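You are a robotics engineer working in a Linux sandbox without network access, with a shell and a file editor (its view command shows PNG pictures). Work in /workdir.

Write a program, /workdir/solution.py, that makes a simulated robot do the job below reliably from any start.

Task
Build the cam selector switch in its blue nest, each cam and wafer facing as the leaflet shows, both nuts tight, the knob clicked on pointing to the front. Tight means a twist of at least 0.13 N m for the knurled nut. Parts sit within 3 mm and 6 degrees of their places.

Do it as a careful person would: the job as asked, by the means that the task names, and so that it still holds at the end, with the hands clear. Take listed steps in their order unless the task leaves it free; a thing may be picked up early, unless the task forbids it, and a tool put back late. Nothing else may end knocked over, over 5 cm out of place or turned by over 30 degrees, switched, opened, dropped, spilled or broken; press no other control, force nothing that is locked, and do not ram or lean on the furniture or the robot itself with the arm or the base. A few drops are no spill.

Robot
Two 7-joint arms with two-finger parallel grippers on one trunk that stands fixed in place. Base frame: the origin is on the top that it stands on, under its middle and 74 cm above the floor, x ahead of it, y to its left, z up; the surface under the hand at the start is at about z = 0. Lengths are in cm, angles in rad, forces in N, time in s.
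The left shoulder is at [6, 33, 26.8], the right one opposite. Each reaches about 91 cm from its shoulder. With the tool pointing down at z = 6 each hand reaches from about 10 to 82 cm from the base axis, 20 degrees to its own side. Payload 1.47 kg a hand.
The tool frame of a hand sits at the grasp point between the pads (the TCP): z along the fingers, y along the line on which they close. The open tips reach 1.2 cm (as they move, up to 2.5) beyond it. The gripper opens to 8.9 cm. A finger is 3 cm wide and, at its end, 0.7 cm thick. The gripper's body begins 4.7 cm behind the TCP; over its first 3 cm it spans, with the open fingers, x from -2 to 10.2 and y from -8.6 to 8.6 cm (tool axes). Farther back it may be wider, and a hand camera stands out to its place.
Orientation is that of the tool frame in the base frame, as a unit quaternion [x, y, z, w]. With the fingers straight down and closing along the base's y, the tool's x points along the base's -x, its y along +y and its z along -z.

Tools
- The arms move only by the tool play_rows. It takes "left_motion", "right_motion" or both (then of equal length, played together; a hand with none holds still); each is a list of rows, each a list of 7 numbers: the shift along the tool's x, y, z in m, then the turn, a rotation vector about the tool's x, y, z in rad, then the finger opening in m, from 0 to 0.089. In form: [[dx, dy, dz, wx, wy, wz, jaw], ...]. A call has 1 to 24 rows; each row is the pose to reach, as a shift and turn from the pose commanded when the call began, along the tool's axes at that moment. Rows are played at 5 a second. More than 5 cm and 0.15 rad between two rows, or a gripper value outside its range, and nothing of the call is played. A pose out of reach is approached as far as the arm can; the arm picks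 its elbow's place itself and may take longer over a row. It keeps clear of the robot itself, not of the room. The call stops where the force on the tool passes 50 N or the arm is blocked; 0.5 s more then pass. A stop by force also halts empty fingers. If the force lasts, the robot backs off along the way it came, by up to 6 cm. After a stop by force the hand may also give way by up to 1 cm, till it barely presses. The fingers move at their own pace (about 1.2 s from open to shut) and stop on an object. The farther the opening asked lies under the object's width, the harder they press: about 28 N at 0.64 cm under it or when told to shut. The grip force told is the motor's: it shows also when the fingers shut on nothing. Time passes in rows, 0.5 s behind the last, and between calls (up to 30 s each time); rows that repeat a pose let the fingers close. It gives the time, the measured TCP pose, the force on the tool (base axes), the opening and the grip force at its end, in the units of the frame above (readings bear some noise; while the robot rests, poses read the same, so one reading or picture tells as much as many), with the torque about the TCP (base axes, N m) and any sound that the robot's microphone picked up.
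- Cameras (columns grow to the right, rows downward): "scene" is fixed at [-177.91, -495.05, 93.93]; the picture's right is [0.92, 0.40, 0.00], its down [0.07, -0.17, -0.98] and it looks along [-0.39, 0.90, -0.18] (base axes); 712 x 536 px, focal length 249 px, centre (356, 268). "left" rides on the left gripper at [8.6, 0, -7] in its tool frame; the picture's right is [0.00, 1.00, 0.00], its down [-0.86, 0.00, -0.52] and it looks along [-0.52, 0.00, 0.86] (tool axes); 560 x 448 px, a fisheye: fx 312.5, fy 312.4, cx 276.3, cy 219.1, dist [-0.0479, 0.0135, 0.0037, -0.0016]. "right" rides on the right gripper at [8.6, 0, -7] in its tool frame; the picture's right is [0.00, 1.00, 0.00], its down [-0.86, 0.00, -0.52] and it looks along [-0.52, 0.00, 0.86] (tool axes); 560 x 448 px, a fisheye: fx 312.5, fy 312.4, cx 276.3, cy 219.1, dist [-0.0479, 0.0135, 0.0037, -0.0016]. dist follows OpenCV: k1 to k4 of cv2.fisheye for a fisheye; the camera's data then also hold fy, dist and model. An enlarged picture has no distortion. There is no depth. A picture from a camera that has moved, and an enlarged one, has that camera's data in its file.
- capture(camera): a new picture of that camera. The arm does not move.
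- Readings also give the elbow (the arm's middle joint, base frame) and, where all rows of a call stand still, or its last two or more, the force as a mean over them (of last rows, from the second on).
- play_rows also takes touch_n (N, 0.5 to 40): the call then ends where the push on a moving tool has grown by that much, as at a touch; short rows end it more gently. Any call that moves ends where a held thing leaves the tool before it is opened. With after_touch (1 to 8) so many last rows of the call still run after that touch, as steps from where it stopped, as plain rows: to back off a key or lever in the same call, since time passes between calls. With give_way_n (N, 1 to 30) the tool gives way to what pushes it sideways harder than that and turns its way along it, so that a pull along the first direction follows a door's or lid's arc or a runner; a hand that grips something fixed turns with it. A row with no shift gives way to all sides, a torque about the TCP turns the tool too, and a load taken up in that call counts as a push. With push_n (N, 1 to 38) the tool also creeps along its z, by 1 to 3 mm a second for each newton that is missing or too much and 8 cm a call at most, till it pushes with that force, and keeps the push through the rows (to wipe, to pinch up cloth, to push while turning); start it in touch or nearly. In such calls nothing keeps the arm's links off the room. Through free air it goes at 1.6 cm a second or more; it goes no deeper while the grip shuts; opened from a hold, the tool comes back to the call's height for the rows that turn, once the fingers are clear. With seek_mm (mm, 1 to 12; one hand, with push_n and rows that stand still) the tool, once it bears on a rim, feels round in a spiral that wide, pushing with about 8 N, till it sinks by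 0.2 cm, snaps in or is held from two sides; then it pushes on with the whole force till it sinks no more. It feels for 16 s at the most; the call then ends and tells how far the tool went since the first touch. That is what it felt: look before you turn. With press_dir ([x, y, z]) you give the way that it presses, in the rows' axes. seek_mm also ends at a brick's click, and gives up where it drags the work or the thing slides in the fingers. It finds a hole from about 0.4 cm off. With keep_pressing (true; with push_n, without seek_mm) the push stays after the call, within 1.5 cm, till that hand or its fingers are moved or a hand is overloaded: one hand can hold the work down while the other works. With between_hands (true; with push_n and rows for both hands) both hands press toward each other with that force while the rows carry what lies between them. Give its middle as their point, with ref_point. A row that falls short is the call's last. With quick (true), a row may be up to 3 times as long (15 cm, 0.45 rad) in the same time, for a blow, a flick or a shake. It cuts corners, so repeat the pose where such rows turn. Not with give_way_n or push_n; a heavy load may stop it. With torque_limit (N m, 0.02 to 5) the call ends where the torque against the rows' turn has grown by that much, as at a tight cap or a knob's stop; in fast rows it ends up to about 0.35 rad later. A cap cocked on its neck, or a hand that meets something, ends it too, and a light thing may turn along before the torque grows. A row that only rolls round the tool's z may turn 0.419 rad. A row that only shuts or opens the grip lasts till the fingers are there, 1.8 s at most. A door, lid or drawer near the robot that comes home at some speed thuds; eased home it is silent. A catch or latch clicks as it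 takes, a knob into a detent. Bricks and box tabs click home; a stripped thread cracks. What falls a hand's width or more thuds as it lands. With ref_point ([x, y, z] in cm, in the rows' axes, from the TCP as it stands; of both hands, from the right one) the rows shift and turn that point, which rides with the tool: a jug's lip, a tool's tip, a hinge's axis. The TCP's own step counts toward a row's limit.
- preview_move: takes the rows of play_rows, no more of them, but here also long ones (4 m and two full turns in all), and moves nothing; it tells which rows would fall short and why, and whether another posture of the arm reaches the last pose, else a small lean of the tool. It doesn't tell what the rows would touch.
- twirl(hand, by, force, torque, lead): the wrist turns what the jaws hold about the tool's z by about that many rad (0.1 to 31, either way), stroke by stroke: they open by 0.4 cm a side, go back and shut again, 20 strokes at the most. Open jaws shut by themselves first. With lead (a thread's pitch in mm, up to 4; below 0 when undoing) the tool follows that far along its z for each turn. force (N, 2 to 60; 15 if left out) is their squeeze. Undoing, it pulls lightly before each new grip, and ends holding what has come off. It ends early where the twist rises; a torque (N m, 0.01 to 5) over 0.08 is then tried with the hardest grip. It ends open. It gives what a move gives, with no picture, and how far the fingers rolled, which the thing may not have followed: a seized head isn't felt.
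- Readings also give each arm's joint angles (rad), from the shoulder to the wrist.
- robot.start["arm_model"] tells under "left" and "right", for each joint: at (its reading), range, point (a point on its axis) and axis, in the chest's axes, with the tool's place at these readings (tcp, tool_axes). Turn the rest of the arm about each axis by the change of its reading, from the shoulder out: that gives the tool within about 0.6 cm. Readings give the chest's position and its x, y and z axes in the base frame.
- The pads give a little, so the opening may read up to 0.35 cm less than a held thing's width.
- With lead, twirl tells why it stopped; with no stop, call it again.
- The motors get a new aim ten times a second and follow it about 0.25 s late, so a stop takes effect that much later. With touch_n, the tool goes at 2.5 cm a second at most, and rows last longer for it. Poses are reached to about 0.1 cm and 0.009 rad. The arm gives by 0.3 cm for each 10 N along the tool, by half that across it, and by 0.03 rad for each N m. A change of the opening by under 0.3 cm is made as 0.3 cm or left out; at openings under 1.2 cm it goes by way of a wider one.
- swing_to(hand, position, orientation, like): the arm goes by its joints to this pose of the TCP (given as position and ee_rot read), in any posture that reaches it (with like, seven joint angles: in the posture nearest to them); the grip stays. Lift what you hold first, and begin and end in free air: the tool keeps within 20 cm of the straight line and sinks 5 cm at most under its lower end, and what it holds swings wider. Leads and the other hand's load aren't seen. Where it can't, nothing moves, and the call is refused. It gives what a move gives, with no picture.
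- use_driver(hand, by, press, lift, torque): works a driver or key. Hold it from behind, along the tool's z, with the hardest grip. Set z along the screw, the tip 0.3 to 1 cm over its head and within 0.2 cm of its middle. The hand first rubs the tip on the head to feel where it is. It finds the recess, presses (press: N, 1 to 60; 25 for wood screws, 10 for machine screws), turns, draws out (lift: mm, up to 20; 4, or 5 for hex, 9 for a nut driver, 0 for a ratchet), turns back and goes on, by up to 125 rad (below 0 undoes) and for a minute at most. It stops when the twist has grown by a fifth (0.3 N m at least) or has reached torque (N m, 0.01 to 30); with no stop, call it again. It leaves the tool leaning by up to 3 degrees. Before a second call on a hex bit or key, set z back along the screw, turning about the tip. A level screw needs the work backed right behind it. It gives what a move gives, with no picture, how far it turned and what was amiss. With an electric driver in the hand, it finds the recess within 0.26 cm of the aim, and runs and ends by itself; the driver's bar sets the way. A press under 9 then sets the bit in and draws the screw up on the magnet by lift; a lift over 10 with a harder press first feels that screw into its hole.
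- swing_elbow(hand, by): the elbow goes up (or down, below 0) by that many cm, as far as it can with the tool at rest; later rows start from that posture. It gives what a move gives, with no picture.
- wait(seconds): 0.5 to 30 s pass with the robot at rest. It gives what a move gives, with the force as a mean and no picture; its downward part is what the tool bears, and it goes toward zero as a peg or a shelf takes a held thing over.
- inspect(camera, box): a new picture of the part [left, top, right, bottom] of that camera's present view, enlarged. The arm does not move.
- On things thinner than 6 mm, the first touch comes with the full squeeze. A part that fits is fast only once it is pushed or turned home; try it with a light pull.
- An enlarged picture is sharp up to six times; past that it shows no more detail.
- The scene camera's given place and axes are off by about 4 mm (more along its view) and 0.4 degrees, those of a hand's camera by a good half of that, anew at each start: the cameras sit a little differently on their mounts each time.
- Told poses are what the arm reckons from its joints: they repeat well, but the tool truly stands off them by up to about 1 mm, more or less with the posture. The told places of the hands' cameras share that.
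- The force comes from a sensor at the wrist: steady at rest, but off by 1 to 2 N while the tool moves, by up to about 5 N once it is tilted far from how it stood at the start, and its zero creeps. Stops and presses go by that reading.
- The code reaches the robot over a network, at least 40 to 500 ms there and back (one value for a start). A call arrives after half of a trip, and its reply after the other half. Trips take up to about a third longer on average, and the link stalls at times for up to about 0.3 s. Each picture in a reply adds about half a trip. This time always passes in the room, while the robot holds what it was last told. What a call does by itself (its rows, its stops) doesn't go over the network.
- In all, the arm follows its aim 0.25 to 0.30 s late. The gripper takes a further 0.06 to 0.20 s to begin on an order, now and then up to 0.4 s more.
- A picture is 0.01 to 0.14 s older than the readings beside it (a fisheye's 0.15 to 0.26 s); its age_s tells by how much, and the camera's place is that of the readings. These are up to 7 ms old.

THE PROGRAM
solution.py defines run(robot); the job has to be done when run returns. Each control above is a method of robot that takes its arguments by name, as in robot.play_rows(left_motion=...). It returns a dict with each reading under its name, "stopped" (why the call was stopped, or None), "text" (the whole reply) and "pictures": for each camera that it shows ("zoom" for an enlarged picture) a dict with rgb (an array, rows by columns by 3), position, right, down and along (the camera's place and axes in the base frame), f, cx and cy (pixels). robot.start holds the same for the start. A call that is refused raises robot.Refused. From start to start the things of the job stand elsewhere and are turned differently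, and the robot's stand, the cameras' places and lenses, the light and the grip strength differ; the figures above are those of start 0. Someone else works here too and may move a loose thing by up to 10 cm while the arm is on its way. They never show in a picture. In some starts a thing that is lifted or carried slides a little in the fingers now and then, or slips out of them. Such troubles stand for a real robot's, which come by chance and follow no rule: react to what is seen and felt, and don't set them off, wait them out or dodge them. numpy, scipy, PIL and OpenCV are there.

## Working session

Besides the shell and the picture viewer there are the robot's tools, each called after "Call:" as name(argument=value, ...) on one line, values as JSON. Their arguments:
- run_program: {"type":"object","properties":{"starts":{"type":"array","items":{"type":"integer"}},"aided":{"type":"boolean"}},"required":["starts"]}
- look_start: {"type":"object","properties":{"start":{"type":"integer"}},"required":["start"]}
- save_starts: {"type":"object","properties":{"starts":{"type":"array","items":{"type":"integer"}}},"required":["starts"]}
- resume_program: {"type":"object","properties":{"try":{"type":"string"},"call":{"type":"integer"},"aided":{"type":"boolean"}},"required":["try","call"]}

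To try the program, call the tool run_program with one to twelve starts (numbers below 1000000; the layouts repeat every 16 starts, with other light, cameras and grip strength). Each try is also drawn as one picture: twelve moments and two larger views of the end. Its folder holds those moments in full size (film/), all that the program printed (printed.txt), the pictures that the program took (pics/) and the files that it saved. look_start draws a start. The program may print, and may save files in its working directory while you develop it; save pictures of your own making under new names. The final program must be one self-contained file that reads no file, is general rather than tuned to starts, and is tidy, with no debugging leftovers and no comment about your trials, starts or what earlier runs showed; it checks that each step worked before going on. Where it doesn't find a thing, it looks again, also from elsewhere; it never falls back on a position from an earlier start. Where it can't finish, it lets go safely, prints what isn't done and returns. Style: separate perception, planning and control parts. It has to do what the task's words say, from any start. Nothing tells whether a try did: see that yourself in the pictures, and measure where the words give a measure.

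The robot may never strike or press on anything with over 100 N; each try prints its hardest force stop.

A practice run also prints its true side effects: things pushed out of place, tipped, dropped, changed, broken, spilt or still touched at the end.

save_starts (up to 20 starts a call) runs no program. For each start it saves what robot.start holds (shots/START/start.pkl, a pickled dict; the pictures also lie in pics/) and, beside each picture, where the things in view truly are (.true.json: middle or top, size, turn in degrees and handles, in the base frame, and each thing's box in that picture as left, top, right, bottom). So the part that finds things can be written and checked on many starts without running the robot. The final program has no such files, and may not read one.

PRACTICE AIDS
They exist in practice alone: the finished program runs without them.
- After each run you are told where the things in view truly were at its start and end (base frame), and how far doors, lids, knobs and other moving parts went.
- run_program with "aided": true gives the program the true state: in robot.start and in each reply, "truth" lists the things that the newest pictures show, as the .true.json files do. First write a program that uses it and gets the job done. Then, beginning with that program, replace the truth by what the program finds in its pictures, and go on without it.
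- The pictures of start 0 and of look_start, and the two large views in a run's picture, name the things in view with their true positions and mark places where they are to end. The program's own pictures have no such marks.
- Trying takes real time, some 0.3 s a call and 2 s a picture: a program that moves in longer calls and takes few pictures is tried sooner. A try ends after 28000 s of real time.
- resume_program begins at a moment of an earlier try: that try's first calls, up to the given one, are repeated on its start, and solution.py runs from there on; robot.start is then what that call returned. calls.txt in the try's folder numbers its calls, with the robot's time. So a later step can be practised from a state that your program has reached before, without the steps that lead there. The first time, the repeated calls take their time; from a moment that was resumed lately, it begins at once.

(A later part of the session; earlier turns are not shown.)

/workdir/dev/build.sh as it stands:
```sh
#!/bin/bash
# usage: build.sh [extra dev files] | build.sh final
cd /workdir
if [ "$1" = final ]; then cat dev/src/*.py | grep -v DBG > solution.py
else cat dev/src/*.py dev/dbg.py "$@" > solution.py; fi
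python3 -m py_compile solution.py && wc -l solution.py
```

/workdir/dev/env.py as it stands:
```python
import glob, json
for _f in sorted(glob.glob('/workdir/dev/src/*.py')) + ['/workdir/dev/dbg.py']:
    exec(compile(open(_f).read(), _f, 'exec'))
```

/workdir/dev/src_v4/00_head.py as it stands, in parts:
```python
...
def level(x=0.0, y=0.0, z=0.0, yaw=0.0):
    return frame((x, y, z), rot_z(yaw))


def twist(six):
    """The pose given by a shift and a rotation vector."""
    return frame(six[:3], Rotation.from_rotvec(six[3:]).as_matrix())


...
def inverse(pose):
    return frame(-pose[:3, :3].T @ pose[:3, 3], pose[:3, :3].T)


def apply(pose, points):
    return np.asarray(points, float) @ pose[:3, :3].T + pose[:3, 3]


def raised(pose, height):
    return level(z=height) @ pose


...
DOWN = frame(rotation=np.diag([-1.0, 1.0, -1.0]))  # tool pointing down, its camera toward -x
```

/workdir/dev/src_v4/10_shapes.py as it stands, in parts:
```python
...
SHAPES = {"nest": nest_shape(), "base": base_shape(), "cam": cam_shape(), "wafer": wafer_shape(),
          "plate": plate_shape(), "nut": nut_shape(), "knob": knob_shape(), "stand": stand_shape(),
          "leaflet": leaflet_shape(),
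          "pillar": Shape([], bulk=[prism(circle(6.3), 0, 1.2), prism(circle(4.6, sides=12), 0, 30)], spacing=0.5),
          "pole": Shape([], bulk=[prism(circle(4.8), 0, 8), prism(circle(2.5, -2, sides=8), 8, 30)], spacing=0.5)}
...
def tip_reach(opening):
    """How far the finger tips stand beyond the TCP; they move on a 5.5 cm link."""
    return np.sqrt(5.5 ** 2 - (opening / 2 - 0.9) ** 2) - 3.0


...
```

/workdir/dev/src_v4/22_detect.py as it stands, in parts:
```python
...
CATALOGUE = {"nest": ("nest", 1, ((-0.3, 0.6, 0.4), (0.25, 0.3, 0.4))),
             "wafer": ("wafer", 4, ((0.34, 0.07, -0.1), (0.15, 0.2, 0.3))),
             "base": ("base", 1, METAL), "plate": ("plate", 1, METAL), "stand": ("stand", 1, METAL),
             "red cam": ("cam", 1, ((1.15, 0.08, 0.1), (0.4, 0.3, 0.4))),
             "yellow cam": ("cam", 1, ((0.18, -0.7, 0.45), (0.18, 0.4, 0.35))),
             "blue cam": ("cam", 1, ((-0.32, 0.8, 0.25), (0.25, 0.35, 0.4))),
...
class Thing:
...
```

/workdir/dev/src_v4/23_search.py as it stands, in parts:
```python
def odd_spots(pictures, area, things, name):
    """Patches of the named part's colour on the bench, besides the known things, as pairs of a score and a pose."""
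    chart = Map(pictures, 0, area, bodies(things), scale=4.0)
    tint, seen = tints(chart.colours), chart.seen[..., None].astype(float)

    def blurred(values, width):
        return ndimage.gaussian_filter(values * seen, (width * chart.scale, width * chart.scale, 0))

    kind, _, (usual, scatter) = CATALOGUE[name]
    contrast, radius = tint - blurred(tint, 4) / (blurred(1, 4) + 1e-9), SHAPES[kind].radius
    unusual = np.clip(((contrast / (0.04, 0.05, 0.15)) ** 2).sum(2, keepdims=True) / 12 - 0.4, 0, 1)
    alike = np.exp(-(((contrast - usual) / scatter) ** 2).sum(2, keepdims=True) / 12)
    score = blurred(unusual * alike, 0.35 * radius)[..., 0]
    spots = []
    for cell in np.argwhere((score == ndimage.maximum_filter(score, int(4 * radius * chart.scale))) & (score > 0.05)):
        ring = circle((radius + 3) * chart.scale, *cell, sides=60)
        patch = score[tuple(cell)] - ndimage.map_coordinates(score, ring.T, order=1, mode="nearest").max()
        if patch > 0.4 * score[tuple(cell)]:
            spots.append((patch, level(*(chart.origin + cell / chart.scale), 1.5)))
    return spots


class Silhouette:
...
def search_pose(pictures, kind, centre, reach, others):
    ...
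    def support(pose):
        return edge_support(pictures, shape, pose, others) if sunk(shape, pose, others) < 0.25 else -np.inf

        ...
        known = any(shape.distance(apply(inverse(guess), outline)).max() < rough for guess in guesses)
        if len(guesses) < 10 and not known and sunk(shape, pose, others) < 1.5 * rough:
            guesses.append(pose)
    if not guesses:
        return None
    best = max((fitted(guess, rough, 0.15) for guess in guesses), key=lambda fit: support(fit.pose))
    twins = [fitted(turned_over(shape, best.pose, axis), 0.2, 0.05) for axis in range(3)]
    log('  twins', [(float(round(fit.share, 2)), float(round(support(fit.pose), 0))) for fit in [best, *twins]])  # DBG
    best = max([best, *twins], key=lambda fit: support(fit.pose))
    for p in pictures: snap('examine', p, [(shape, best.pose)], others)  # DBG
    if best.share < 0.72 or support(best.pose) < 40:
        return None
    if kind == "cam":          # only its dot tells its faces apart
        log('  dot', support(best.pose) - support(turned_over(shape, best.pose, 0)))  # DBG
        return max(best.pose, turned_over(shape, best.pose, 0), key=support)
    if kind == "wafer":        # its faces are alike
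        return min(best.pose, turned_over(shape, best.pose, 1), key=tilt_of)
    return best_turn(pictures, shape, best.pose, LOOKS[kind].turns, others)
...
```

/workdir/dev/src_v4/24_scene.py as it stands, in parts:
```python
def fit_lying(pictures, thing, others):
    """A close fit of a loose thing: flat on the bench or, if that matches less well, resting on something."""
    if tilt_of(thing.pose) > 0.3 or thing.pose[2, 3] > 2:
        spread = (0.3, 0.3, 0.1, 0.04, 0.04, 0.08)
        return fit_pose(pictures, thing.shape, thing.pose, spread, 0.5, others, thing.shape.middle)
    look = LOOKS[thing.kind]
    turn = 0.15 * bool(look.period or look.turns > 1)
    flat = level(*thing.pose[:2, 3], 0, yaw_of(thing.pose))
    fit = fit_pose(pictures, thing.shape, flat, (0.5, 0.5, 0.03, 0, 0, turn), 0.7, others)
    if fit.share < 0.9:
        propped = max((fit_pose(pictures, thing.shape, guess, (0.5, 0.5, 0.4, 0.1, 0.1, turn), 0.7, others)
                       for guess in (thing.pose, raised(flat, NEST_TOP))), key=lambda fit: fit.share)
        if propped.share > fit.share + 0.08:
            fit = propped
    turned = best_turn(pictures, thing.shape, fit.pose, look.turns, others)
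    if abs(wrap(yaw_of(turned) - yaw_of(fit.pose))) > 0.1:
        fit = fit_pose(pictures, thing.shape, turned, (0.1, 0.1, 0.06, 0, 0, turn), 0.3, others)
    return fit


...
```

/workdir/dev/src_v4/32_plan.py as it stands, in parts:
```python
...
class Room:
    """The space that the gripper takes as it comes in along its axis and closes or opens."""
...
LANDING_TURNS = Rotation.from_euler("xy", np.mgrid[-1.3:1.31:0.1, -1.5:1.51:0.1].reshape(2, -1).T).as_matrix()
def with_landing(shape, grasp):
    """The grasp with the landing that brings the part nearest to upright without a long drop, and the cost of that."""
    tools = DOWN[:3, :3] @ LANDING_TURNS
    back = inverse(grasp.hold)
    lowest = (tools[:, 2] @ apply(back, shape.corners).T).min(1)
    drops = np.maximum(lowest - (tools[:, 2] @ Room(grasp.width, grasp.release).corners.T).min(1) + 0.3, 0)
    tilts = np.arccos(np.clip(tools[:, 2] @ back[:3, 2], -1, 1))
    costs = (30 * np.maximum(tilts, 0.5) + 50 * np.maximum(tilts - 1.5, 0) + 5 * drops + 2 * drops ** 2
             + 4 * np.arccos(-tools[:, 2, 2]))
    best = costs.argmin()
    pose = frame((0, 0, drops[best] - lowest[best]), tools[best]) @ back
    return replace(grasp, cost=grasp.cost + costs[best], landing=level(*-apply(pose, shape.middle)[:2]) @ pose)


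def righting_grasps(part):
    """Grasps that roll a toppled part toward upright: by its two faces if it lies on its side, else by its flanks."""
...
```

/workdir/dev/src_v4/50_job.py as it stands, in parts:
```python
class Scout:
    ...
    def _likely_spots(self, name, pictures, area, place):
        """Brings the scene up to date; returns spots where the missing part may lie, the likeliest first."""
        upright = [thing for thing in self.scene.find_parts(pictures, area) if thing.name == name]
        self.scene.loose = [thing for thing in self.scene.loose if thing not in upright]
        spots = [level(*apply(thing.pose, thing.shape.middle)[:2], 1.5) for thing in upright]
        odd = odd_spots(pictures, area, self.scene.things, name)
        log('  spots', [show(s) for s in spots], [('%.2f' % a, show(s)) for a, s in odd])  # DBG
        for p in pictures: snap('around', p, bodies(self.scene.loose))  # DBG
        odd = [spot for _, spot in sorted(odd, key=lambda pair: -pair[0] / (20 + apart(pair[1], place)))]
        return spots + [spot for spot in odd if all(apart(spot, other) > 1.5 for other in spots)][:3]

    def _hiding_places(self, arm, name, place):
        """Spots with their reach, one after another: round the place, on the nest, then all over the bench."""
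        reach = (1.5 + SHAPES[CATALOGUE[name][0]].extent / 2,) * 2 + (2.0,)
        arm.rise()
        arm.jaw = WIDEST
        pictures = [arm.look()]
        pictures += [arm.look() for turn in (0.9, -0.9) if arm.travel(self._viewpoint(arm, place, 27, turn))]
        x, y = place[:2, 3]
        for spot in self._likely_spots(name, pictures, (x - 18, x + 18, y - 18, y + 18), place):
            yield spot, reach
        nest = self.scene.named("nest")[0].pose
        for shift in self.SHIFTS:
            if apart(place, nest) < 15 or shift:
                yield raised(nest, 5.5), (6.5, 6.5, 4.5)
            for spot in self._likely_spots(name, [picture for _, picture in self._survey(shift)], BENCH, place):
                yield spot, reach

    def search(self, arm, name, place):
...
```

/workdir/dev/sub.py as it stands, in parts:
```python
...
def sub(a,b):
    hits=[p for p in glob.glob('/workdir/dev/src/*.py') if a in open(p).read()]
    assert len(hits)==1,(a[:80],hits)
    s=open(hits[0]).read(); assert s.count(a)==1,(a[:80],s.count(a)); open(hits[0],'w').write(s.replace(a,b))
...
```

```bash
cd /workdir; cat dev/resume.py dev/exp8.py dev/drop.py dev/test_right.py dev/sub.py; ls cases runs | head -80
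```

```text
# ---- practice harness: goes on from a saved state
def restore(robot):
    import glob
    files = [f for f in glob.glob('/workdir/runs/*/state*.pkl')]
    states = [_pk.load(open(f, 'rb')) for f in files]
    def miss(s): return abs(s['clock'] - robot.start['clock']) + np.abs(np.subtract(s['things']['fixed'][0][2][:2, 3], 0)).sum() * 0
    k = int(np.argmin([miss(s) for s in states])); s = states[k]
    print('DBG state', files[k], s['clock'], robot.start['clock'])
    now, robot.start = robot.start, s['start']
    b = Builder(robot)
    for key, things in s['things'].items():
        setattr(b.scene, key, [Thing(*t) for t in things])
    for arm, (correction, parked, jaw) in zip(b.arms, s['arms']):
        arm._read(now); arm.aim, arm.correction, arm.parked, arm.jaw = arm.tool, correction, parked, jaw
    b.start0 = s['start']
    return b, [a for a in b.arms if a.hand == s['hand']][0], s


def run(robot):
    b, arm, s = restore(robot)
    name = s['text'][4:].split(' slipped')[0].split(' is not')[0]
    try:
        b._recover(Slip('slipped', arm, Thing(name, CATALOGUE[name][0], level(*arm.tool[:2, 3]))))
        b._carry_out(STEPS[len(b.scene.built)])
        if name == 'nut': b._carry_out(STEPS[len(b.scene.built)])
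    except Lost as lost:
        print('LOST', lost)
    for a in b.arms: a.park()
    truth = robot.capture(camera='scene').get('truth')
    if truth:
        for t in truth['things'] if isinstance(truth, dict) else truth:
            if t.get('tilt', 0) > 3: print('DBG tilted', t['name'], t['centre'], t['tilt'])


# ---- practice harness: lets go of parts on the way, and saves the state for resuming
_follow, _motion0 = Arm.follow, Arm._motion
_DROP = dict(rng=None, open=False, done=[], builder=None, n=0)


def _drop_follow(self, goals, step=3.0, rest=0, **o):
    b = _DROP['builder']
    if self.load and step == 2.5 and len(goals) > 5 and len(b.scene.built) not in _DROP['done']:
        _DROP['done'].append(len(b.scene.built))
        pts = np.array([g[:3, 3] for g in goals]); s = np.r_[0, np.cumsum(np.linalg.norm(np.diff(pts, axis=0), axis=1))]
        k = int(np.searchsorted(s, _DROP['rng'].uniform(min(5, s[-1]), s[-1])))
        _DROP['open'] = True
        _follow(self, goals[:k + 1], step)
        _DROP['open'] = False
        self.set_jaw(0)
        return False
    return _follow(self, goals, step, rest, **o)


def _drop_motion(self, rows):
    m = _motion0(self, rows)
    if _DROP['open'] and len(rows) < 24:
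        for row in list(m.values())[0][-2:]:
            row[6] = min(self.grasp.width + 1.0, WIDEST) / 100
    return m


Arm.follow, Arm._motion = _drop_follow, _drop_motion
_recover0 = Builder._recover


def _save_recover(self, trouble):
    if isinstance(trouble, Slip):
        _DROP['n'] += 1
        things = {k: [(t.name, t.kind, t.pose) for t in getattr(self.scene, k)] for k in ('fixed', 'loose', 'built')}
        _pk.dump(dict(things=things, arms=[(a.correction, a.parked, a.jaw) for a in self.arms], hand=trouble.arm.hand,
                      clock=trouble.arm.reply['clock'], text=str(trouble), start=self.start0), open('state%02d.pkl' % _DROP['n'], 'wb'))
        log('STATE', _DROP['n'], trouble.arm.reply['clock'])
    _recover0(self, trouble)


Builder._recover = _save_recover


def run(robot):
    _DROP['rng'] = np.random.default_rng(int(abs(np.sum(robot.start['left_position']) * 1000 + robot.start['pictures']['left']['rgb'][100, 100].sum())))
    b = _DROP['builder'] = Builder(robot)
    b.start0 = {k: v for k, v in robot.start.items()}
    b.run()
exec(open('/workdir/dev/env.py').read())
import sys, time
poses = _pk.load(open('cases/poses.pkl', 'rb'))
class R: pass
def trial(c, name, pose, tag):
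    R.start = c['state']['start']; b = Builder(R)
    for key, things in c['state']['things'].items(): setattr(b.scene, key, [Thing(*t) for t in things])
    b.scene.loose = [t for t in b.scene.loose if not (t.name == name and apart(t.pose, pose) < 1)]
    part = Thing(name, CATALOGUE[name][0], pose); b.scene.loose.append(part)
    t0 = time.time(); p = b.planner.relocation(part)
    if not p: print(tag, name, 'NONE', '%.0f s' % (time.time() - t0), flush=True); return
    g = p.grasp; tool = p.target @ g.hold
    print(tag, name, 'tilt %.0f' % np.degrees(tilt_of(pose)), '->', p.part.name, p.arm.hand, 'cost %.1f' % p.cost, 'lean', g.lean, 'w %.2f' % g.width, 'pick', show(p.part.pose @ g.hold), 'release', show(tool),
          'tilt %.0f drop %.1f' % (np.degrees(tilt_of(p.target)), apply(p.target, p.part.shape.corners)[:, 2].min()), '%.0f s' % (time.time() - t0), flush=True)
if sys.argv[1] == 'real':
    for (n, name), pose in poses.items():
        trial(_pk.load(open('cases/c%s.pkl' % n, 'rb')), name, pose, n)
else:
    c = _pk.load(open('cases/c82.pkl', 'rb'))
    for name in ('red cam', 'nut', 'knob', 'plate', 'wafer'):
        for rv in ((np.pi, 0, 0), (np.pi / 2, 0, 0)):
            pose = level(30, 5, 0, 1.0) @ twist(np.r_[0, 0, 0, rv]); pose = raised(pose, -apply(pose, SHAPES[CATALOGUE[name][0]].corners)[:, 2].min())
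            trial(c, name, pose, 'made')
import glob
def sub(a,b):
    hits=[p for p in glob.glob('/workdir/dev/src/*.py') if a in open(p).read()]
    assert len(hits)==1,(a[:80],hits)
    s=open(hits[0]).read(); assert s.count(a)==1,(a[:80],s.count(a)); open(hits[0],'w').write(s.replace(a,b))
def between(a,b,new):
    """replace from the start of a up to (not including) b"""
    hits=[p for p in glob.glob('/workdir/dev/src/*.py') if a in open(p).read()]
    assert len(hits)==1,(a[:80],hits)
    s=open(hits[0]).read(); assert s.count(a)==1,(a[:80],s.count(a)); i=s.index(a); j=s.index(b,i) if b else len(s)
    open(hits[0],'w').write(s[:i]+new+s[j:])
cases:
c80.pkl
c81.pkl
c82.pkl
c83.pkl
c85.pkl
c87.pkl
c88.pkl
c89.pkl
c91.pkl
c92.pkl
poses.pkl

runs:
002_start0
003_start0
004_start0
005_start0
006_start0
007_start0
008_start0
009_start0
009_start2
010_start1
010_start3
010_start4
010_start5
010_start6
010_start7
010_start8
011_start10
011_start11
011_start12
011_start13
011_start14
011_start15
011_start9
012_start16
012_start27
012_start28
012_start29
012_start30
013_start0
014_start0
014_start8
015_start0
015_start6
015_start8
015_start9
016_start0
017_start0
018_start0
019_start0
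020_start32
021_start33
021_start35
021_start36
021_start38
021_start40
021_start41
022_start0
023_start35
024_start0
025_start35
026_start49
026_start50
026_start51
026_start52
026_start53
026_start54
026_start55
026_start56
026_start57
026_start58
026_start59
026_start60
027_start61
027_start62
027_start63
027_start64
```

```bash
cd /workdir; cat > /tmp/p.py <<'EOF'
exec(open('/workdir/dev/env.py').read())
shape = SHAPES['nut']
pose = level(30, 5, 0, 1.0) @ twist(np.r_[0, 0, 0, np.pi, 0, 0]); pose = raised(pose, -apply(pose, shape.corners)[:, 2].min())
part = Thing('nut', 'nut', pose)
gs = righting_grasps(part)
seen = set()
for g in sorted(gs, key=lambda g: g.cost):
    tool = pose @ g.hold
    tip = apply(tool, (0, 0, tip_reach(g.width)))
    m = apply(inverse(g.hold), shape.middle)
    key = (g.lean, round(m[0], 2), round(m[2], 2))
    if key in seen: continue
    seen.add(key)
    tools = DOWN[:3, :3] @ LANDING_TURNS
    back = inverse(g.hold)
    lowest = (tools[:, 2] @ apply(back, shape.corners).T).min(1)
    drops = np.maximum(lowest - (tools[:, 2] @ Room(g.width, g.release).corners.T).min(1) + 0.3, 0)
    tilts = np.degrees(np.arccos(np.clip(tools[:, 2] @ back[:3, 2], -1, 1)))
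    out = []
    for d in (0.3, 0.5, 0.8, 1.2, 1.6):
        ok = drops <= d
        out.append('%.0f' % tilts[ok].min() if ok.any() else '-')
    print('cost %.1f lean %.1f nut in tool x %.2f z-tip %.2f' % (g.cost, g.lean, m[0], m[2] - tip_reach(g.width)), out)
EOF
python3 /tmp/p.py
```

```text
cost 0.0 lean 0.5 nut in tool x 0.86 z-tip -0.07 ['128', '123', '111', '100', '83']
cost 3.5 lean 0.4 nut in tool x 0.85 z-tip -0.12 ['134', '128', '117', '106', '88']
cost 4.0 lean 0.2 nut in tool x -0.01 z-tip -0.06 ['128', '111', '100', '99', '94']
cost 4.0 lean 0.3 nut in tool x 0.43 z-tip -0.05 ['134', '123', '111', '94', '93']
cost 5.3 lean 0.1 nut in tool x -0.91 z-tip -0.12 ['105', '100', '100', '99', '94']
cost 7.0 lean 0.1 nut in tool x -0.47 z-tip -0.17 ['106', '105', '105', '100', '99']
cost 9.5 lean 0.1 nut in tool x -0.02 z-tip -0.21 ['140', '123', '105', '105', '100']
cost 9.6 lean 0.3 nut in tool x 0.85 z-tip -0.18 ['146', '140', '128', '111', '94']
cost 9.7 lean 0.2 nut in tool x 0.42 z-tip -0.15 ['146', '134', '117', '100', '99']
cost 10.6 lean 0.0 nut in tool x -0.90 z-tip -0.36 ['110', '106', '105', '105', '100']
cost 11.9 lean 0.0 nut in tool x -0.90 z-tip -0.16 ['110', '106', '105', '105', '100']
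cost 12.6 lean 0.0 nut in tool x -0.45 z-tip -0.36 ['117', '111', '110', '105', '105']
cost 13.8 lean 0.0 nut in tool x -0.45 z-tip -0.16 ['111', '111', '110', '105', '105']
cost 15.4 lean 0.0 nut in tool x -0.00 z-tip -0.36 ['163', '146', '111', '110', '105']
cost 15.4 lean 0.1 nut in tool x 0.42 z-tip -0.26 ['151', '146', '128', '105', '105']
cost 15.6 lean 0.2 nut in tool x 0.85 z-tip -0.24 ['151', '146', '133', '117', '100']
cost 16.4 lean 0.0 nut in tool x -0.00 z-tip -0.16 ['146', '128', '111', '110', '105']
cost 16.6 lean 0.1 nut in tool x 0.44 z-tip -0.06 ['146', '140', '123', '105', '105']
cost 16.8 lean 0.2 nut in tool x 0.89 z-tip -0.04 ['146', '140', '128', '117', '100']
cost 20.4 lean -0.1 nut in tool x -0.87 z-tip -0.30 ['116', '111', '111', '111', '106']
cost 21.6 lean -0.1 nut in tool x -0.89 z-tip -0.10 ['116', '111', '111', '111', '106']
cost 21.6 lean 0.0 nut in tool x 0.45 z-tip -0.36 ['146', '140', '140', '111', '110']
cost 21.8 lean 0.1 nut in tool x 0.87 z-tip -0.30 ['146', '145', '140', '128', '106']
cost 22.5 lean 0.0 nut in tool x 0.45 z-tip -0.16 ['140', '140', '134', '111', '110']
cost 22.5 lean -0.1 nut in tool x -0.42 z-tip -0.26 ['117', '117', '116', '111', '111']
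cost 22.8 lean 0.1 nut in tool x 0.89 z-tip -0.10 ['145', '145', '134', '123', '105']
cost 23.5 lean -0.1 nut in tool x -0.44 z-tip -0.06 ['117', '117', '111', '111', '111']
cost 25.4 lean -0.1 nut in tool x 0.02 z-tip -0.21 ['140', '140', '117', '116', '111']
cost 28.3 lean 0.0 nut in tool x 0.90 z-tip -0.36 ['140', '140', '136', '130', '111']
cost 29.1 lean 0.0 nut in tool x 0.90 z-tip -0.16 ['140', '140', '134', '128', '111']
cost 29.2 lean -0.5 nut in tool x -0.86 z-tip -0.07 ['128', '123', '117', '111', '111']
cost 30.2 lean -0.2 nut in tool x -0.85 z-tip -0.24 ['122', '117', '117', '116', '111']
cost 31.2 lean -0.2 nut in tool x -0.89 z-tip -0.04 ['122', '117', '117', '116', '111']
cost 31.6 lean -0.1 nut in tool x 0.47 z-tip -0.17 ['134', '134', '134', '117', '116']
cost 32.4 lean -0.2 nut in tool x -0.42 z-tip -0.15 ['123', '122', '122', '117', '116']
cost 35.2 lean -0.2 nut in tool x 0.01 z-tip -0.06 ['134', '128', '122', '122', '117']
cost 35.5 lean -0.4 nut in tool x -0.85 z-tip -0.12 ['133', '128', '122', '117', '117']
cost 38.3 lean -0.1 nut in tool x 0.91 z-tip -0.12 ['134', '134', '129', '127', '117']
cost 38.5 lean -0.3 nut in tool x -0.43 z-tip -0.05 ['128', '128', '123', '122', '119']
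cost 40.0 lean -0.3 nut in tool x -0.85 z-tip -0.18 ['127', '123', '123', '122', '117']
```

```bash
cd /workdir; cat > /tmp/e.py <<'EOF'
exec(open('/workdir/dev/sub.py').read())
sub('''    costs = (30 * np.maximum(tilts, 0.5) + 50 * np.maximum(tilts - 1.5, 0) + 5 * drops + 2 * drops ** 2
             + 4 * np.arccos(-tools[:, 2, 2]))
''', '''    falls_back = np.pi / 2 + np.arctan2(shape.middle[2], shape.radius)
    costs = (25 * np.maximum(tilts, 0.5) + 80 * np.maximum(tilts - falls_back + 0.2, 0) + 14 * drops
             + 4 * np.arccos(-tools[:, 2, 2]))
''')
sub('''        spread = (0.3, 0.3, 0.1, 0.04, 0.04, 0.08)
''', '''        spread = (0.3, 0.3, 0.02, 0.015, 0.015, 0.08)
''')
sub('''    best = max([best, *twins], key=lambda fit: support(fit.pose))
''', '''    best = max([best, *twins], key=lambda fit: support(fit.pose))
''')
sub('''        spots = [level(*apply(thing.pose, thing.shape.middle)[:2], 1.5) for thing in upright]
''', '''        spots = [level(*apply(thing.pose, thing.shape.middle)[:2]) for thing in upright]
''')
sub('''            spots.append((patch, level(*(chart.origin + cell / chart.scale), 1.5)))
''', '''            spots.append((patch, level(*(chart.origin + cell / chart.scale))))
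''')
sub('''        reach = (1.5 + SHAPES[CATALOGUE[name][0]].extent / 2,) * 2 + (2.0,)
''', '''        shape = SHAPES[CATALOGUE[name][0]]
        height, reach = max(1.5, 0.7 * shape.middle[2]), (1.5 + shape.extent / 2,) * 2 + (2.0,)
''')
sub('''y - 18, y + 18), place):
            yield spot, reach
''', '''y - 18, y + 18), place):
            yield raised(spot, height), reach
''')
sub('''BENCH, place):
                yield spot, reach
''', '''BENCH, place):
                yield raised(spot, height), reach
''')
EOF
python3 /tmp/e.py; python3 dev/test_right.py made; dev/build.sh dev/resume.py dev/exp8.py
```

```text
made red cam tilt 180 -> red cam left cost 1.5 lean 0.4 w 2.29 pick [29.586 4.121 3.056 | yaw 64.80 tilt -9.50 -20.19] release [31.971 6.134 2.737 | yaw 41.08 tilt 41.62 33.53] tilt 88 drop -0.0 9 s
made red cam tilt 90 -> red cam left cost 1.0 lean 0.0 w 1.07 pick [30.450 4.711 4.043 | yaw 57.30 tilt -0.00 0.00] release [26.269 11.547 3.200 | yaw -167.70 tilt 8.75 -40.16] tilt 44 drop 0.0 2 s
made nut tilt 180 -> nut left cost 1.0 lean 0.1 w 1.94 pick [29.381 4.036 2.815 | yaw 57.30 tilt -3.09 -4.81] release [31.636 5.468 2.769 | yaw 37.15 tilt 45.06 28.96] tilt 105 drop -0.0 1 s
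made nut tilt 90 -> nut left cost 0.9 lean 0.0 w 1.08 pick [30.454 4.708 3.458 | yaw 57.30 tilt -0.00 0.00] release [25.754 12.334 3.212 | yaw -167.70 tilt 5.85 -26.84] tilt 61 drop 0.0 1 s
made knob tilt 180 -> knob right cost 1.5 lean 0.6 w 3.53 pick [31.597 4.299 3.075 | yaw 156.30 tilt 29.62 -13.01] release [27.279 11.729 3.020 | yaw -45.00 tilt -39.04 39.04] tilt 71 drop 0.0 9 s
made knob tilt 90 -> knob left cost 1.0 lean 0.0 w 2.00 pick [30.841 4.460 5.364 | yaw 57.30 tilt -0.00 0.00] release [28.225 14.094 4.071 | yaw -77.70 tilt 43.85 9.56] tilt 38 drop -0.0 2 s
made plate tilt 180 -> plate left cost 1.4 lean 0.6 w 4.87 pick [29.505 4.229 2.927 | yaw 57.30 tilt -17.48 -27.22] release [32.397 6.000 3.935 | yaw 0.00 tilt -56.46 0.00] tilt 65 drop 0.0 2 s
made plate tilt 90 -> plate left cost 1.0 lean 0.0 w 1.42 pick [30.597 4.616 4.832 | yaw 57.30 tilt -0.00 0.00] release [21.303 6.545 3.948 | yaw -80.47 tilt 43.09 13.03] tilt 39 drop -0.0 1 s
made wafer tilt 180 -> wafer left cost 1.7 lean 0.4 w 4.86 pick [29.520 4.252 2.872 | yaw 57.30 tilt -12.06 -18.77] release [32.485 6.446 4.569 | yaw 17.94 tilt -52.55 -21.00] tilt 76 drop 0.0 2 s
made wafer tilt 90 -> wafer left cost 0.9 lean 0.0 w 1.10 pick [30.463 4.703 7.549 | yaw 57.30 tilt -0.00 0.00] release [31.677 9.527 4.720 | yaw -38.98 tilt 20.87 43.89] tilt 34 drop 0.0 2 s
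2253 solution.py
```

Call:
resume_program(try="030_start82", call=576, aided=true)

```text
start 82: the program ran to its end; ended at 3369 s after 919 calls; force stops 0; side effects: none; picture: runs/048_start82/film.png
truly, at the start (base frame, cm): oven thermostat middle [30.6, -2.1, 5.1], turned 80.0 degrees; red switch cam middle [15.1, -32.4, 0.5], turned -84.0 degrees; contact wafer middle [13.4, 4.2, 0.5], turned -171.0 degrees; yellow switch cam middle [37.8, -41.4, 0.5], turned 5.0 degrees; contact wafer middle [32.7, 11.6, 0.5], turned -115.0 degrees; blue switch cam middle [16.9, -38.4, 0.5], turned -56.0 degrees; contact wafer middle [18.8, 19.9, 0.5], turned -107.0 degrees; green switch cam middle [19.8, -44.0, 0.5], turned -82.0 degrees; contact wafer middle [51.3, 22.1, 0.5], turned -49.0 degrees; selector front plate middle [14.4, -17.0, 0.7], turned -105.0 degrees; knurled nut middle [42.7, -26.8, 0.6], turned -58.0 degrees; knurled nut middle [35.9, -33.7, 0.6], turned -64.0 degrees; selector knob middle [18.3, -62.0, 1.0], turned 64.0 degrees; selector switch leaflet middle [60.1, -24.7, 13.3], turned -92.0 degrees
truly, at the end (base frame, cm): oven thermostat middle [30.7, -18.0, 6.3], turned -92.0 degrees; contact wafer middle [30.0, -18.0, 4.6], turned -92.0 degrees; contact wafer middle [30.0, -18.0, 5.7], turned -92.0 degrees; contact wafer middle [30.0, -18.0, 6.8], turned -92.0 degrees; contact wafer middle [30.0, -18.0, 7.9], turned -92.0 degrees; selector front plate middle [30.5, -18.0, 9.2], turned -92.0 degrees; knurled nut middle [30.4, -21.3, 9.3], turned 40.0 degrees; knurled nut middle [30.6, -14.7, 9.3], turned 5.0 degrees; selector knob middle [18.3, -62.0, 1.0], turned 64.0 degrees
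DBG state /workdir/runs/030_start82/state11.pkl 1003.3 1003.3
Trying again: the nut slipped.
DBG found nut [ 38.423 -19.386   0.543] tilt 180
DBG tight 9 [0.17 0.17 0.19 0.22]
DBG nut seated 1169 s
  return _methods._mean(a, axis=axis, dtype=dtype,
  ret = um.true_divide(
DBG found nut [ 29.959 -14.674   2.755] tilt 99
Trying again: the nut is out of reach.
DBG found nut [ 27.26  -16.241   4.004] tilt 69
Trying again: the nut is out of reach.
DBG found nut [ 30.407 -14.588   3.289] tilt 83
Trying again: the nut is out of reach.
DBG found nut [ 30.123 -14.547   3.213] tilt 96
Trying again: the nut is out of reach.
DBG found nut [ 30.426 -14.604   3.038] tilt 83
Trying again: the nut is out of reach.
DBG found nut [38.756  0.155  1.02 ] tilt 90
DBG found nut [38.281 -0.182  0.568] tilt 2
DBG tight 8 [0.17 0.18 0.19 0.2 ]
DBG nut seated 3361 s
```

Call:
resume_program(try="030_start81", call=84, aided=true)

```text
start 81: the program ran to its end; ended at 305 s after 81 calls; force stops 0; side effects: none; picture: runs/049_start81/film.png
truly, at the start (base frame, cm): oven thermostat middle [13.9, -7.8, 5.1], turned -141.0 degrees; red switch cam middle [20.7, -24.2, 0.5], turned -13.0 degrees; contact wafer middle [24.0, 7.6, 0.5], turned -95.0 degrees; yellow switch cam middle [33.4, -43.8, 0.5], turned 171.0 degrees; contact wafer middle [34.2, 6.3, 0.5], turned -101.0 degrees; blue switch cam middle [13.2, -45.5, 0.5], turned -79.0 degrees; contact wafer middle [22.1, 20.2, 0.5], turned -113.0 degrees; green switch cam middle [27.5, -41.1, 0.5], turned 52.0 degrees; contact wafer middle [37.3, 23.2, 0.5], turned -82.0 degrees; selector front plate middle [42.4, -16.9, 0.7], turned -68.0 degrees; knurled nut middle [34.4, -25.7, 0.6], turned -108.0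 degrees; knurled nut middle [26.4, -35.1, 0.6], turned -128.0 degrees; selector knob middle [41.0, -53.7, 1.0], turned -118.0 degrees; selector switch leaflet middle [59.8, -20.7, 13.3], turned -94.0 degrees
truly, at the end (base frame, cm): oven thermostat middle [30.7, -13.1, 6.3], turned -90.0 degrees; red switch cam middle [20.7, -24.2, 0.5], turned -13.0 degrees; contact wafer middle [24.0, 7.6, 0.5], turned -95.0 degrees; contact wafer middle [34.2, 6.3, 0.5], turned -101.0 degrees; blue switch cam middle [13.2, -45.5, 0.5], turned -79.0 degrees; contact wafer middle [22.1, 20.2, 0.5], turned -113.0 degrees; green switch cam middle [27.5, -41.1, 0.5], turned 52.0 degrees; contact wafer middle [37.3, 23.2, 0.5], turned -82.0 degrees; selector front plate middle [42.4, -16.9, 0.7], turned -68.0 degrees; knurled nut middle [34.4, -25.7, 0.6], turned -108.0 degrees; knurled nut middle [26.4, -35.1, 0.6], turned -128.0 degrees; selector knob middle [41.0, -53.7, 1.0], turned -118.0 degrees
DBG state /workdir/runs/030_start81/state01.pkl 146.1 146.1
Trying again: the base slipped.
DBG found base [10.02  -3.844  2.758] tilt 109
DBG slid base [ 0.344 -0.212 -0.251 -0.072 -0.039 -0.026] 0.77
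DBG found base [34.93  39.729  5.175] tilt 0
DBG base seated 297 s
```

```bash
cd /workdir; grep -v '^     ' runs/048_start82/log.txt | cut -c1-260 | head -120
```

```text
TROUBLE the nut slipped
   still there nut [35.891 -33.474 -0.001 | yaw 0.00 tilt 0.00 0.00] 0.97
   candidate nut 0.91 1.00 [38.401 -19.337 -0.018 | yaw 0.00 tilt 0.00 0.00]
  spots ['[38.401 -19.337 0.000 | yaw 0.00 tilt 0.00 0.00]'] [('0.44', '[24.300 -16.820 0.000 | yaw 0.00 tilt 0.00 0.00]'), ('0.18', '[34.550 -34.320 0.000 | yaw 0.00 tilt 0.00 0.00]'), ('0.87', '[38.050 -19.320 0.000 | yaw 0.00 tilt 0.00 0.00]'), ('0.07', '[5
  twins [(0.93, 405.0), (0.88, -inf), (0.88, -inf), (0.92, 403.0)]
  examined nut [38.401 -19.337 1.500 | yaw 0.00 tilt 0.00 0.00] (np.float64(2.055090082779363), np.float64(2.055090082779363), 2.0) 3 -> ('[38.423 -19.387 1.083 | yaw 172.44 tilt 0.05 -0.09]', array([ 38.423, -19.386,   0.543]), np.float64(179.8955893746632))
PICK nut right [35.891 -33.474 -0.001 | yaw 0.00 tilt 0.00 0.00] hold [0.000 0.000 2.850 | yaw 180.00 tilt 0.00 0.00] lean 0.0 cost 1.9
  lying [35.836 -33.667 0.025 | yaw 0.00 tilt 0.00 0.00] share 1.00
  held share 0.97 change [ 0.051 -0.006  0.037 -0.001  0.008 -0.   ] dev [0.006 0.037 0.039 0.009 0.011 0.   ]
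  anchor [30.488 -18.152 1.237 | yaw -90.12 tilt 0.07 0.02] share 0.96 dev [0.005 0.035 0.037 0.003 0.001 0.002]
  lift 0.0 left 0.59 side [ 0.113 -0.041] nudge [0. 0.]
  seated share 1.00 [ 0.167 -0.128  0.094  0.006 -0.     0.   ]
PICK nut right [38.423 -19.387 1.083 | yaw 172.44 tilt 0.05 -0.09] hold [0.573 -0.993 -1.734 | yaw -60.00 tilt -2.88 4.99] lean 0.1 cost 1.9
  lying [38.447 -19.416 1.108 | yaw 175.89 tilt 0.53 1.12] share 0.97
  held share 0.99 change [ 0.019 -0.051 -0.053 -0.006 -0.005  0.004] dev [0.018 0.02  0.045 0.013 0.012 0.   ]
   candidate nut 0.30 0.69 [38.967 0.057 -0.003 | yaw 0.00 tilt 0.00 0.00]
  spots ['[38.967 0.057 0.000 | yaw 0.00 tilt 0.00 0.00]'] [('0.07', '[24.861 -13.605 0.000 | yaw 0.00 tilt 0.00 0.00]'), ('0.75', '[39.111 -0.105 0.000 | yaw 0.00 tilt 0.00 0.00]')]
  twins [(0.68, 124.0), (0.58, 149.0), (0.58, 149.0), (0.66, 122.0)]
  examined nut [38.967 0.057 1.500 | yaw 0.00 tilt 0.00 0.00] (np.float64(2.055090082779363), np.float64(2.055090082779363), 2.0) 3 -> False
  twins [(0.5, 43.0), (0.34, -19.0), (0.34, -19.0), (0.51, 43.0)]
  examined nut [24.861 -13.605 1.500 | yaw 0.00 tilt 0.00 0.00] (np.float64(2.055090082779363), np.float64(2.055090082779363), 2.0) 3 -> False
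   still there knob [18.173 -61.922 -0.032 | yaw 64.37 tilt 0.00 0.00] 0.98
   candidate nut 0.28 0.74 [38.979 -0.141 -0.013 | yaw 0.00 tilt 0.00 0.00]
  spots ['[38.979 -0.141 0.000 | yaw 0.00 tilt 0.00 0.00]'] [('0.06', '[2.000 -5.000 0.000 | yaw 0.00 tilt 0.00 0.00]'), ('0.15', '[14.250 66.750 0.000 | yaw 0.00 tilt 0.00 0.00]'), ('0.07', '[25.250 -22.250 0.000 | yaw 0.00 tilt 0.00 0.00]'), ('0.08', '[31.75
  twins [(0.63, 193.0), (0.63, 86.0), (0.63, 86.0), (0.62, 195.0)]
  examined nut [38.979 -0.141 1.500 | yaw 0.00 tilt 0.00 0.00] (np.float64(2.055090082779363), np.float64(2.055090082779363), 2.0) 3 -> False
  twins [(0.44, 11.0), (0.42, -76.0), (0.42, -76.0), (0.45, 10.0)]
  examined nut [56.250 66.750 1.500 | yaw 0.00 tilt 0.00 0.00] (np.float64(2.055090082779363), np.float64(2.055090082779363), 2.0) 3 -> False
  twins [(0.4, 88.0), (0.5, 71.0), (0.5, 71.0), (0.47, 44.0)]
  examined nut [50.250 -36.500 1.500 | yaw 0.00 tilt 0.00 0.00] (np.float64(2.055090082779363), np.float64(2.055090082779363), 2.0) 3 -> False
  twins [(0.37, -19.0), (0.55, 21.0), (0.55, 21.0), (0.36, -14.0)]
  examined nut [31.750 -25.250 1.500 | yaw 0.00 tilt 0.00 0.00] (np.float64(2.055090082779363), np.float64(2.055090082779363), 2.0) 3 -> False
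  twins [(1.0, 43.0), (0.98, 40.0), (0.98, 40.0), (1.0, 43.0)]
  examined nut [30.497 -18.003 5.472 | yaw -89.90 tilt 0.01 0.00] (6.5, 6.5, 4.5) 3 -> ('[29.914 -15.206 2.838 | yaw 130.91 tilt 4.84 56.41]', array([ 29.959, -14.674,   2.755]), np.float64(98.82364837802231))
TROUBLE the nut is out of reach
   candidate nut 0.29 0.73 [38.836 0.295 0.012 | yaw 0.00 tilt 0.00 0.00]
  spots ['[38.836 0.295 0.000 | yaw 0.00 tilt 0.00 0.00]'] [('0.06', '[23.164 -31.456 0.000 | yaw 0.00 tilt 0.00 0.00]'), ('0.71', '[38.914 1.294 0.000 | yaw 0.00 tilt 0.00 0.00]')]
  twins [(0.64, 128.0), (0.56, 144.0), (0.56, 144.0), (0.67, 129.0)]
  examined nut [38.836 0.295 1.500 | yaw 0.00 tilt 0.00 0.00] (np.float64(2.055090082779363), np.float64(2.055090082779363), 2.0) 3 -> False
  twins [(0.51, 53.0), (0.47, 20.0), (0.47, 20.0), (0.48, -inf)]
  examined nut [23.164 -31.456 1.500 | yaw 0.00 tilt 0.00 0.00] (np.float64(2.055090082779363), np.float64(2.055090082779363), 2.0) 3 -> False
  twins [(0.58, 45.0), (0.53, 32.0), (0.53, 32.0), (0.57, 45.0)]
  examined nut [30.497 -18.003 5.472 | yaw -89.90 tilt 0.01 0.00] (6.5, 6.5, 4.5) 3 -> False
   still there knob [18.173 -61.922 -0.032 | yaw 64.37 tilt 0.00 0.00] 0.97
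   candidate nut 0.32 0.77 [38.952 -0.158 -0.006 | yaw 0.00 tilt 0.00 0.00]
  spots ['[38.952 -0.158 0.000 | yaw 0.00 tilt 0.00 0.00]'] [('0.06', '[2.000 -5.250 0.000 | yaw 0.00 tilt 0.00 0.00]'), ('0.04', '[3.500 72.000 0.000 | yaw 0.00 tilt 0.00 0.00]'), ('0.03', '[9.000 69.000 0.000 | yaw 0.00 tilt 0.00 0.00]'), ('0.04', '[10.500 7
  twins [(0.62, 186.0), (0.57, 75.0), (0.57, 75.0), (0.62, 188.0)]
  examined nut [38.952 -0.158 1.500 | yaw 0.00 tilt 0.00 0.00] (np.float64(2.055090082779363), np.float64(2.055090082779363), 2.0) 3 -> False
  twins [(0.45, -11.0), (0.38, -76.0), (0.38, -76.0), (0.46, -11.0)]
  examined nut [56.000 66.500 1.500 | yaw 0.00 tilt 0.00 0.00] (np.float64(2.055090082779363), np.float64(2.055090082779363), 2.0) 3 -> False
  twins [(0.43, 91.0), (0.51, 76.0), (0.51, 76.0), (0.43, 90.0)]
  examined nut [50.250 -36.500 1.500 | yaw 0.00 tilt 0.00 0.00] (np.float64(2.055090082779363), np.float64(2.055090082779363), 2.0) 3 -> False
  twins [(0.59, 42.0), (0.38, 13.0), (0.38, 13.0), (0.61, 42.0)]
  examined nut [25.250 -21.750 1.500 | yaw 0.00 tilt 0.00 0.00] (np.float64(2.055090082779363), np.float64(2.055090082779363), 2.0) 3 -> False
  twins [(0.55, 42.0), (0.51, 31.0), (0.51, 31.0), (0.56, 42.0)]
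  examined nut [30.497 -18.003 5.472 | yaw -89.90 tilt 0.01 0.00] (6.5, 6.5, 4.5) 3 -> False
   still there knob [18.173 -61.922 -0.032 | yaw 64.37 tilt 0.00 0.00] 0.99
   candidate nut 0.30 0.81 [39.029 0.062 -0.014 | yaw 0.00 tilt 0.00 0.00]
  spots ['[39.029 0.062 0.000 | yaw 0.00 tilt 0.00 0.00]'] [('0.13', '[5.250 74.750 0.000 | yaw 0.00 tilt 0.00 0.00]'), ('0.07', '[16.250 68.750 0.000 | yaw 0.00 tilt 0.00 0.00]'), ('0.16', '[30.000 -25.250 0.000 | yaw 0.00 tilt 0.00 0.00]'), ('0.79', '[39.750
  twins [(0.61, 191.0), (0.57, 79.0), (0.57, 79.0), (0.62, 191.0)]
  examined nut [39.029 0.062 1.500 | yaw 0.00 tilt 0.00 0.00] (np.float64(2.055090082779363), np.float64(2.055090082779363), 2.0) 3 -> False
  twins [(0.42, 4.0), (0.4, -21.0), (0.4, -21.0), (0.43, -4.0)]
  examined nut [30.000 -25.250 1.500 | yaw 0.00 tilt 0.00 0.00] (np.float64(2.055090082779363), np.float64(2.055090082779363), 2.0) 3 -> False
  twins [(0.55, 105.0), (0.48, 69.0), (0.48, 69.0), (0.63, 114.0)]
  examined nut [50.250 -35.750 1.500 | yaw 0.00 tilt 0.00 0.00] (np.float64(2.055090082779363), np.float64(2.055090082779363), 2.0) 3 -> False
  twins [(0.41, 20.0), (0.26, -23.0), (0.26, -23.0), (0.49, 18.0)]
  examined nut [48.750 -43.000 1.500 | yaw 0.00 tilt 0.00 0.00] (np.float64(2.055090082779363), np.float64(2.055090082779363), 2.0) 3 -> False
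  twins [(0.62, 46.0), (0.52, 31.0), (0.52, 31.0), (0.6, 47.0)]
  examined nut [30.497 -18.003 5.472 | yaw -89.90 tilt 0.01 0.00] (6.5, 6.5, 4.5) 3 -> False
   still there knob [18.173 -61.922 -0.032 | yaw 64.37 tilt 0.00 0.00] 0.95
   candidate nut 0.28 0.76 [39.027 -0.079 -0.019 | yaw 0.00 tilt 0.00 0.00]
  spots ['[39.027 -0.079 0.000 | yaw 0.00 tilt 0.00 0.00]'] [('0.41', '[25.000 55.000 0.000 | yaw 0.00 tilt 0.00 0.00]'), ('0.14', '[29.750 -25.000 0.000 | yaw 0.00 tilt 0.00 0.00]'), ('0.80', '[39.500 0.250 0.000 | yaw 0.00 tilt 0.00 0.00]'), ('0.10', '[41.25
  twins [(0.63, 190.0), (0.56, 75.0), (0.56, 75.0), (0.61, 187.0)]
  examined nut [39.027 -0.079 1.500 | yaw 0.00 tilt 0.00 0.00] (np.float64(2.055090082779363), np.float64(2.055090082779363), 2.0) 3 -> False
  twins [(0.52, 66.0), (0.37, 3.0), (0.37, 3.0), (0.53, 59.0)]
  examined nut [49.750 -28.750 1.500 | yaw 0.00 tilt 0.00 0.00] (np.float64(2.055090082779363), np.float64(2.055090082779363), 2.0) 3 -> False
  twins [(0.38, -1.0), (0.41, 2.0), (0.41, 2.0), (0.45, 29.0)]
  examined nut [29.750 -25.000 1.500 | yaw 0.00 tilt 0.00 0.00] (np.float64(2.055090082779363), np.float64(2.055090082779363), 2.0) 3 -> False
  twins [(0.51, 18.0), (0.45, -19.0), (0.45, -19.0), (0.5, 18.0)]
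  examined nut [25.000 55.000 1.500 | yaw 0.00 tilt 0.00 0.00] (np.float64(2.055090082779363), np.float64(2.055090082779363), 2.0) 3 -> False
   candidate nut 0.20 0.57 [32.214 -11.341 -0.001 | yaw 0.00 tilt 0.00 0.00]
  spots [] []
  twins [(0.59, 112.0), (0.64, 128.0), (0.64, 128.0), (0.63, 100.0)]
  examined nut [30.497 -18.003 5.472 | yaw -89.90 tilt 0.01 0.00] (6.5, 6.5, 4.5) 3 -> False
   still there knob [18.173 -61.922 -0.032 | yaw 64.37 tilt 0.00 0.00] 0.96
   candidate nut 0.32 0.84 [38.909 -0.154 -0.009 | yaw 0.00 tilt 0.00 0.00]
  spots ['[38.909 -0.154 0.000 | yaw 0.00 tilt 0.00 0.00]'] [('0.08', '[2.000 -5.250 0.000 | yaw 0.00 tilt 0.00 0.00]'), ('0.04', '[10.750 71.500 0.000 | yaw 0.00 tilt 0.00 0.00]'), ('0.02', '[25.250 75.000 0.000 | yaw 0.00 tilt 0.00 0.00]'), ('0.76', '[39.250
  twins [(0.58, 186.0), (0.53, 75.0), (0.53, 75.0), (0.56, 186.0)]
  examined nut [38.909 -0.154 1.500 | yaw 0.00 tilt 0.00 0.00] (np.float64(2.055090082779363), np.float64(2.055090082779363), 2.0) 3 -> False
  twins [(0.47, 9.0), (0.36, -82.0), (0.36, -82.0), (0.45, -18.0)]
  examined nut [56.000 66.500 1.500 | yaw 0.00 tilt 0.00 0.00] (np.float64(2.055090082779363), np.float64(2.055090082779363), 2.0) 3 -> False
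  twins [(0.54, 102.0), (0.46, 63.0), (0.46, 63.0), (0.52, 100.0)]
  examined nut [50.250 -36.000 1.500 | yaw 0.00 tilt 0.00 0.00] (np.float64(2.055090082779363), np.float64(2.055090082779363), 2.0) 3 -> False
  twins [(0.49, -22.0), (0.52, -inf), (0.52, -inf), (0.53, -inf)]
  examined nut [2.000 -5.250 1.500 | yaw 0.00 tilt 0.00 0.00] (np.float64(2.055090082779363), np.float64(2.055090082779363), 2.0) 3 -> False
  twins [(0.83, 48.0), (0.71, 25.0), (0.71, 25.0), (0.84, 48.0)]
  examined nut [30.497 -18.003 5.472 | yaw -89.90 tilt 0.01 0.00] (6.5, 6.5, 4.5) 3 -> ('[26.835 -15.971 3.810 | yaw -69.96 tilt 45.17 -28.61]', array([ 27.26 , -16.241,   4.004]), np.float64(68.9460695556737))
TROUBLE the nut is out of reach
   candidate nut 0.24 0.64 [38.737 0.598 0.003 | yaw 0.00 tilt 0.00 0.00]
  spots ['[38.737 0.598 0.000 | yaw 0.00 tilt 0.00 0.00]'] [('0.16', '[26.835 -24.971 0.000 | yaw 0.00 tilt 0.00 0.00]'), ('0.04', '[36.585 -17.221 0.000 | yaw 0.00 tilt 0.00 0.00]')]
  twins [(0.63, 191.0), (0.6, 83.0), (0.6, 83.0), (0.65, 192.0)]
  examined nut [38.737 0.598 1.500 | yaw 0.00 tilt 0.00 0.00] (np.float64(2.055090082779363), np.float64(2.055090082779363), 2.0) 3 -> False
  twins [(0.62, 33.0), (0.61, -inf), (0.61, -inf), (0.69, -inf)]
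  examined nut [26.835 -24.971 1.500 | yaw 0.00 tilt 0.00 0.00] (np.float64(2.055090082779363), np.float64(2.055090082779363), 2.0) 3 -> False
  twins [(0.6, 126.0), (0.6, 90.0), (0.6, 90.0), (0.6, 123.0)]
  examined nut [36.585 -17.221 1.500 | yaw 0.00 tilt 0.00 0.00] (np.float64(2.055090082779363), np.float64(2.055090082779363), 2.0) 3 -> False
  twins [(1.0, 55.0), (0.97, 46.0), (0.97, 46.0), (1.0, -inf)]
  examined nut [30.497 -18.003 5.472 | yaw -89.90 tilt 0.01 0.00] (6.5, 6.5, 4.5) 3 -> ('[30.427 -14.052 3.225 | yaw -124.14 tilt -2.15 -56.86]', array([ 30.407, -14.588,   3.289]), np.float64(83.28781083338681))
TROUBLE the nut is out of reach
   candidate nut 0.32 0.65 [38.788 0.457 -0.014 | yaw 0.00 tilt 0.00 0.00]
  spots ['[38.788 0.457 0.000 | yaw 0.00 tilt 0.00 0.00]'] [('0.15', '[28.177 -25.052 0.000 | yaw 0.00 tilt 0.00 0.00]'), ('0.82', '[38.927 1.198 0.000 | yaw 0.00 tilt 0.00 0.00]')]
  twins [(0.66, 102.0), (0.59, -inf), (0.59, -inf), (0.61, 98.0)]
  examined nut [38.788 0.457 1.500 | yaw 0.00 tilt 0.00 0.00] (np.float64(2.055090082779363), np.float64(2.055090082779363), 2.0) 3 -> False
  twins [(0.58, 14.0), (0.47, -18.0), (0.47, -18.0), (0.51, -3.0)]
  examined nut [28.177 -25.052 1.500 | yaw 0.00 tilt 0.00 0.00] (np.float64(2.055090082779363), np.float64(2.055090082779363), 2.0) 3 -> False
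  twins [(0.98, 44.0), (0.95, -inf), (0.95, -inf), (0.98, -inf)]
  examined nut [30.497 -18.003 5.472 | yaw -89.90 tilt 0.01 0.00] (6.5, 6.5, 4.5) 3 -> ('[30.093 -15.084 3.266 | yaw -79.52 tilt 3.24 56.92]', array([ 30.123, -14.547,   3.213]), np.float64(95.66039889960524))
TROUBLE the nut is out of reach
  spots [] [('0.12', '[28.093 -24.834 0.000 | yaw 0.00 tilt 0.00 0.00]'), ('0.78', '[38.843 1.166 0.000 | yaw 0.00 tilt 0.00 0.00]')]
  twins [(0.65, 133.0), (0.55, 144.0), (0.55, 144.0), (0.66, 132.0)]
```

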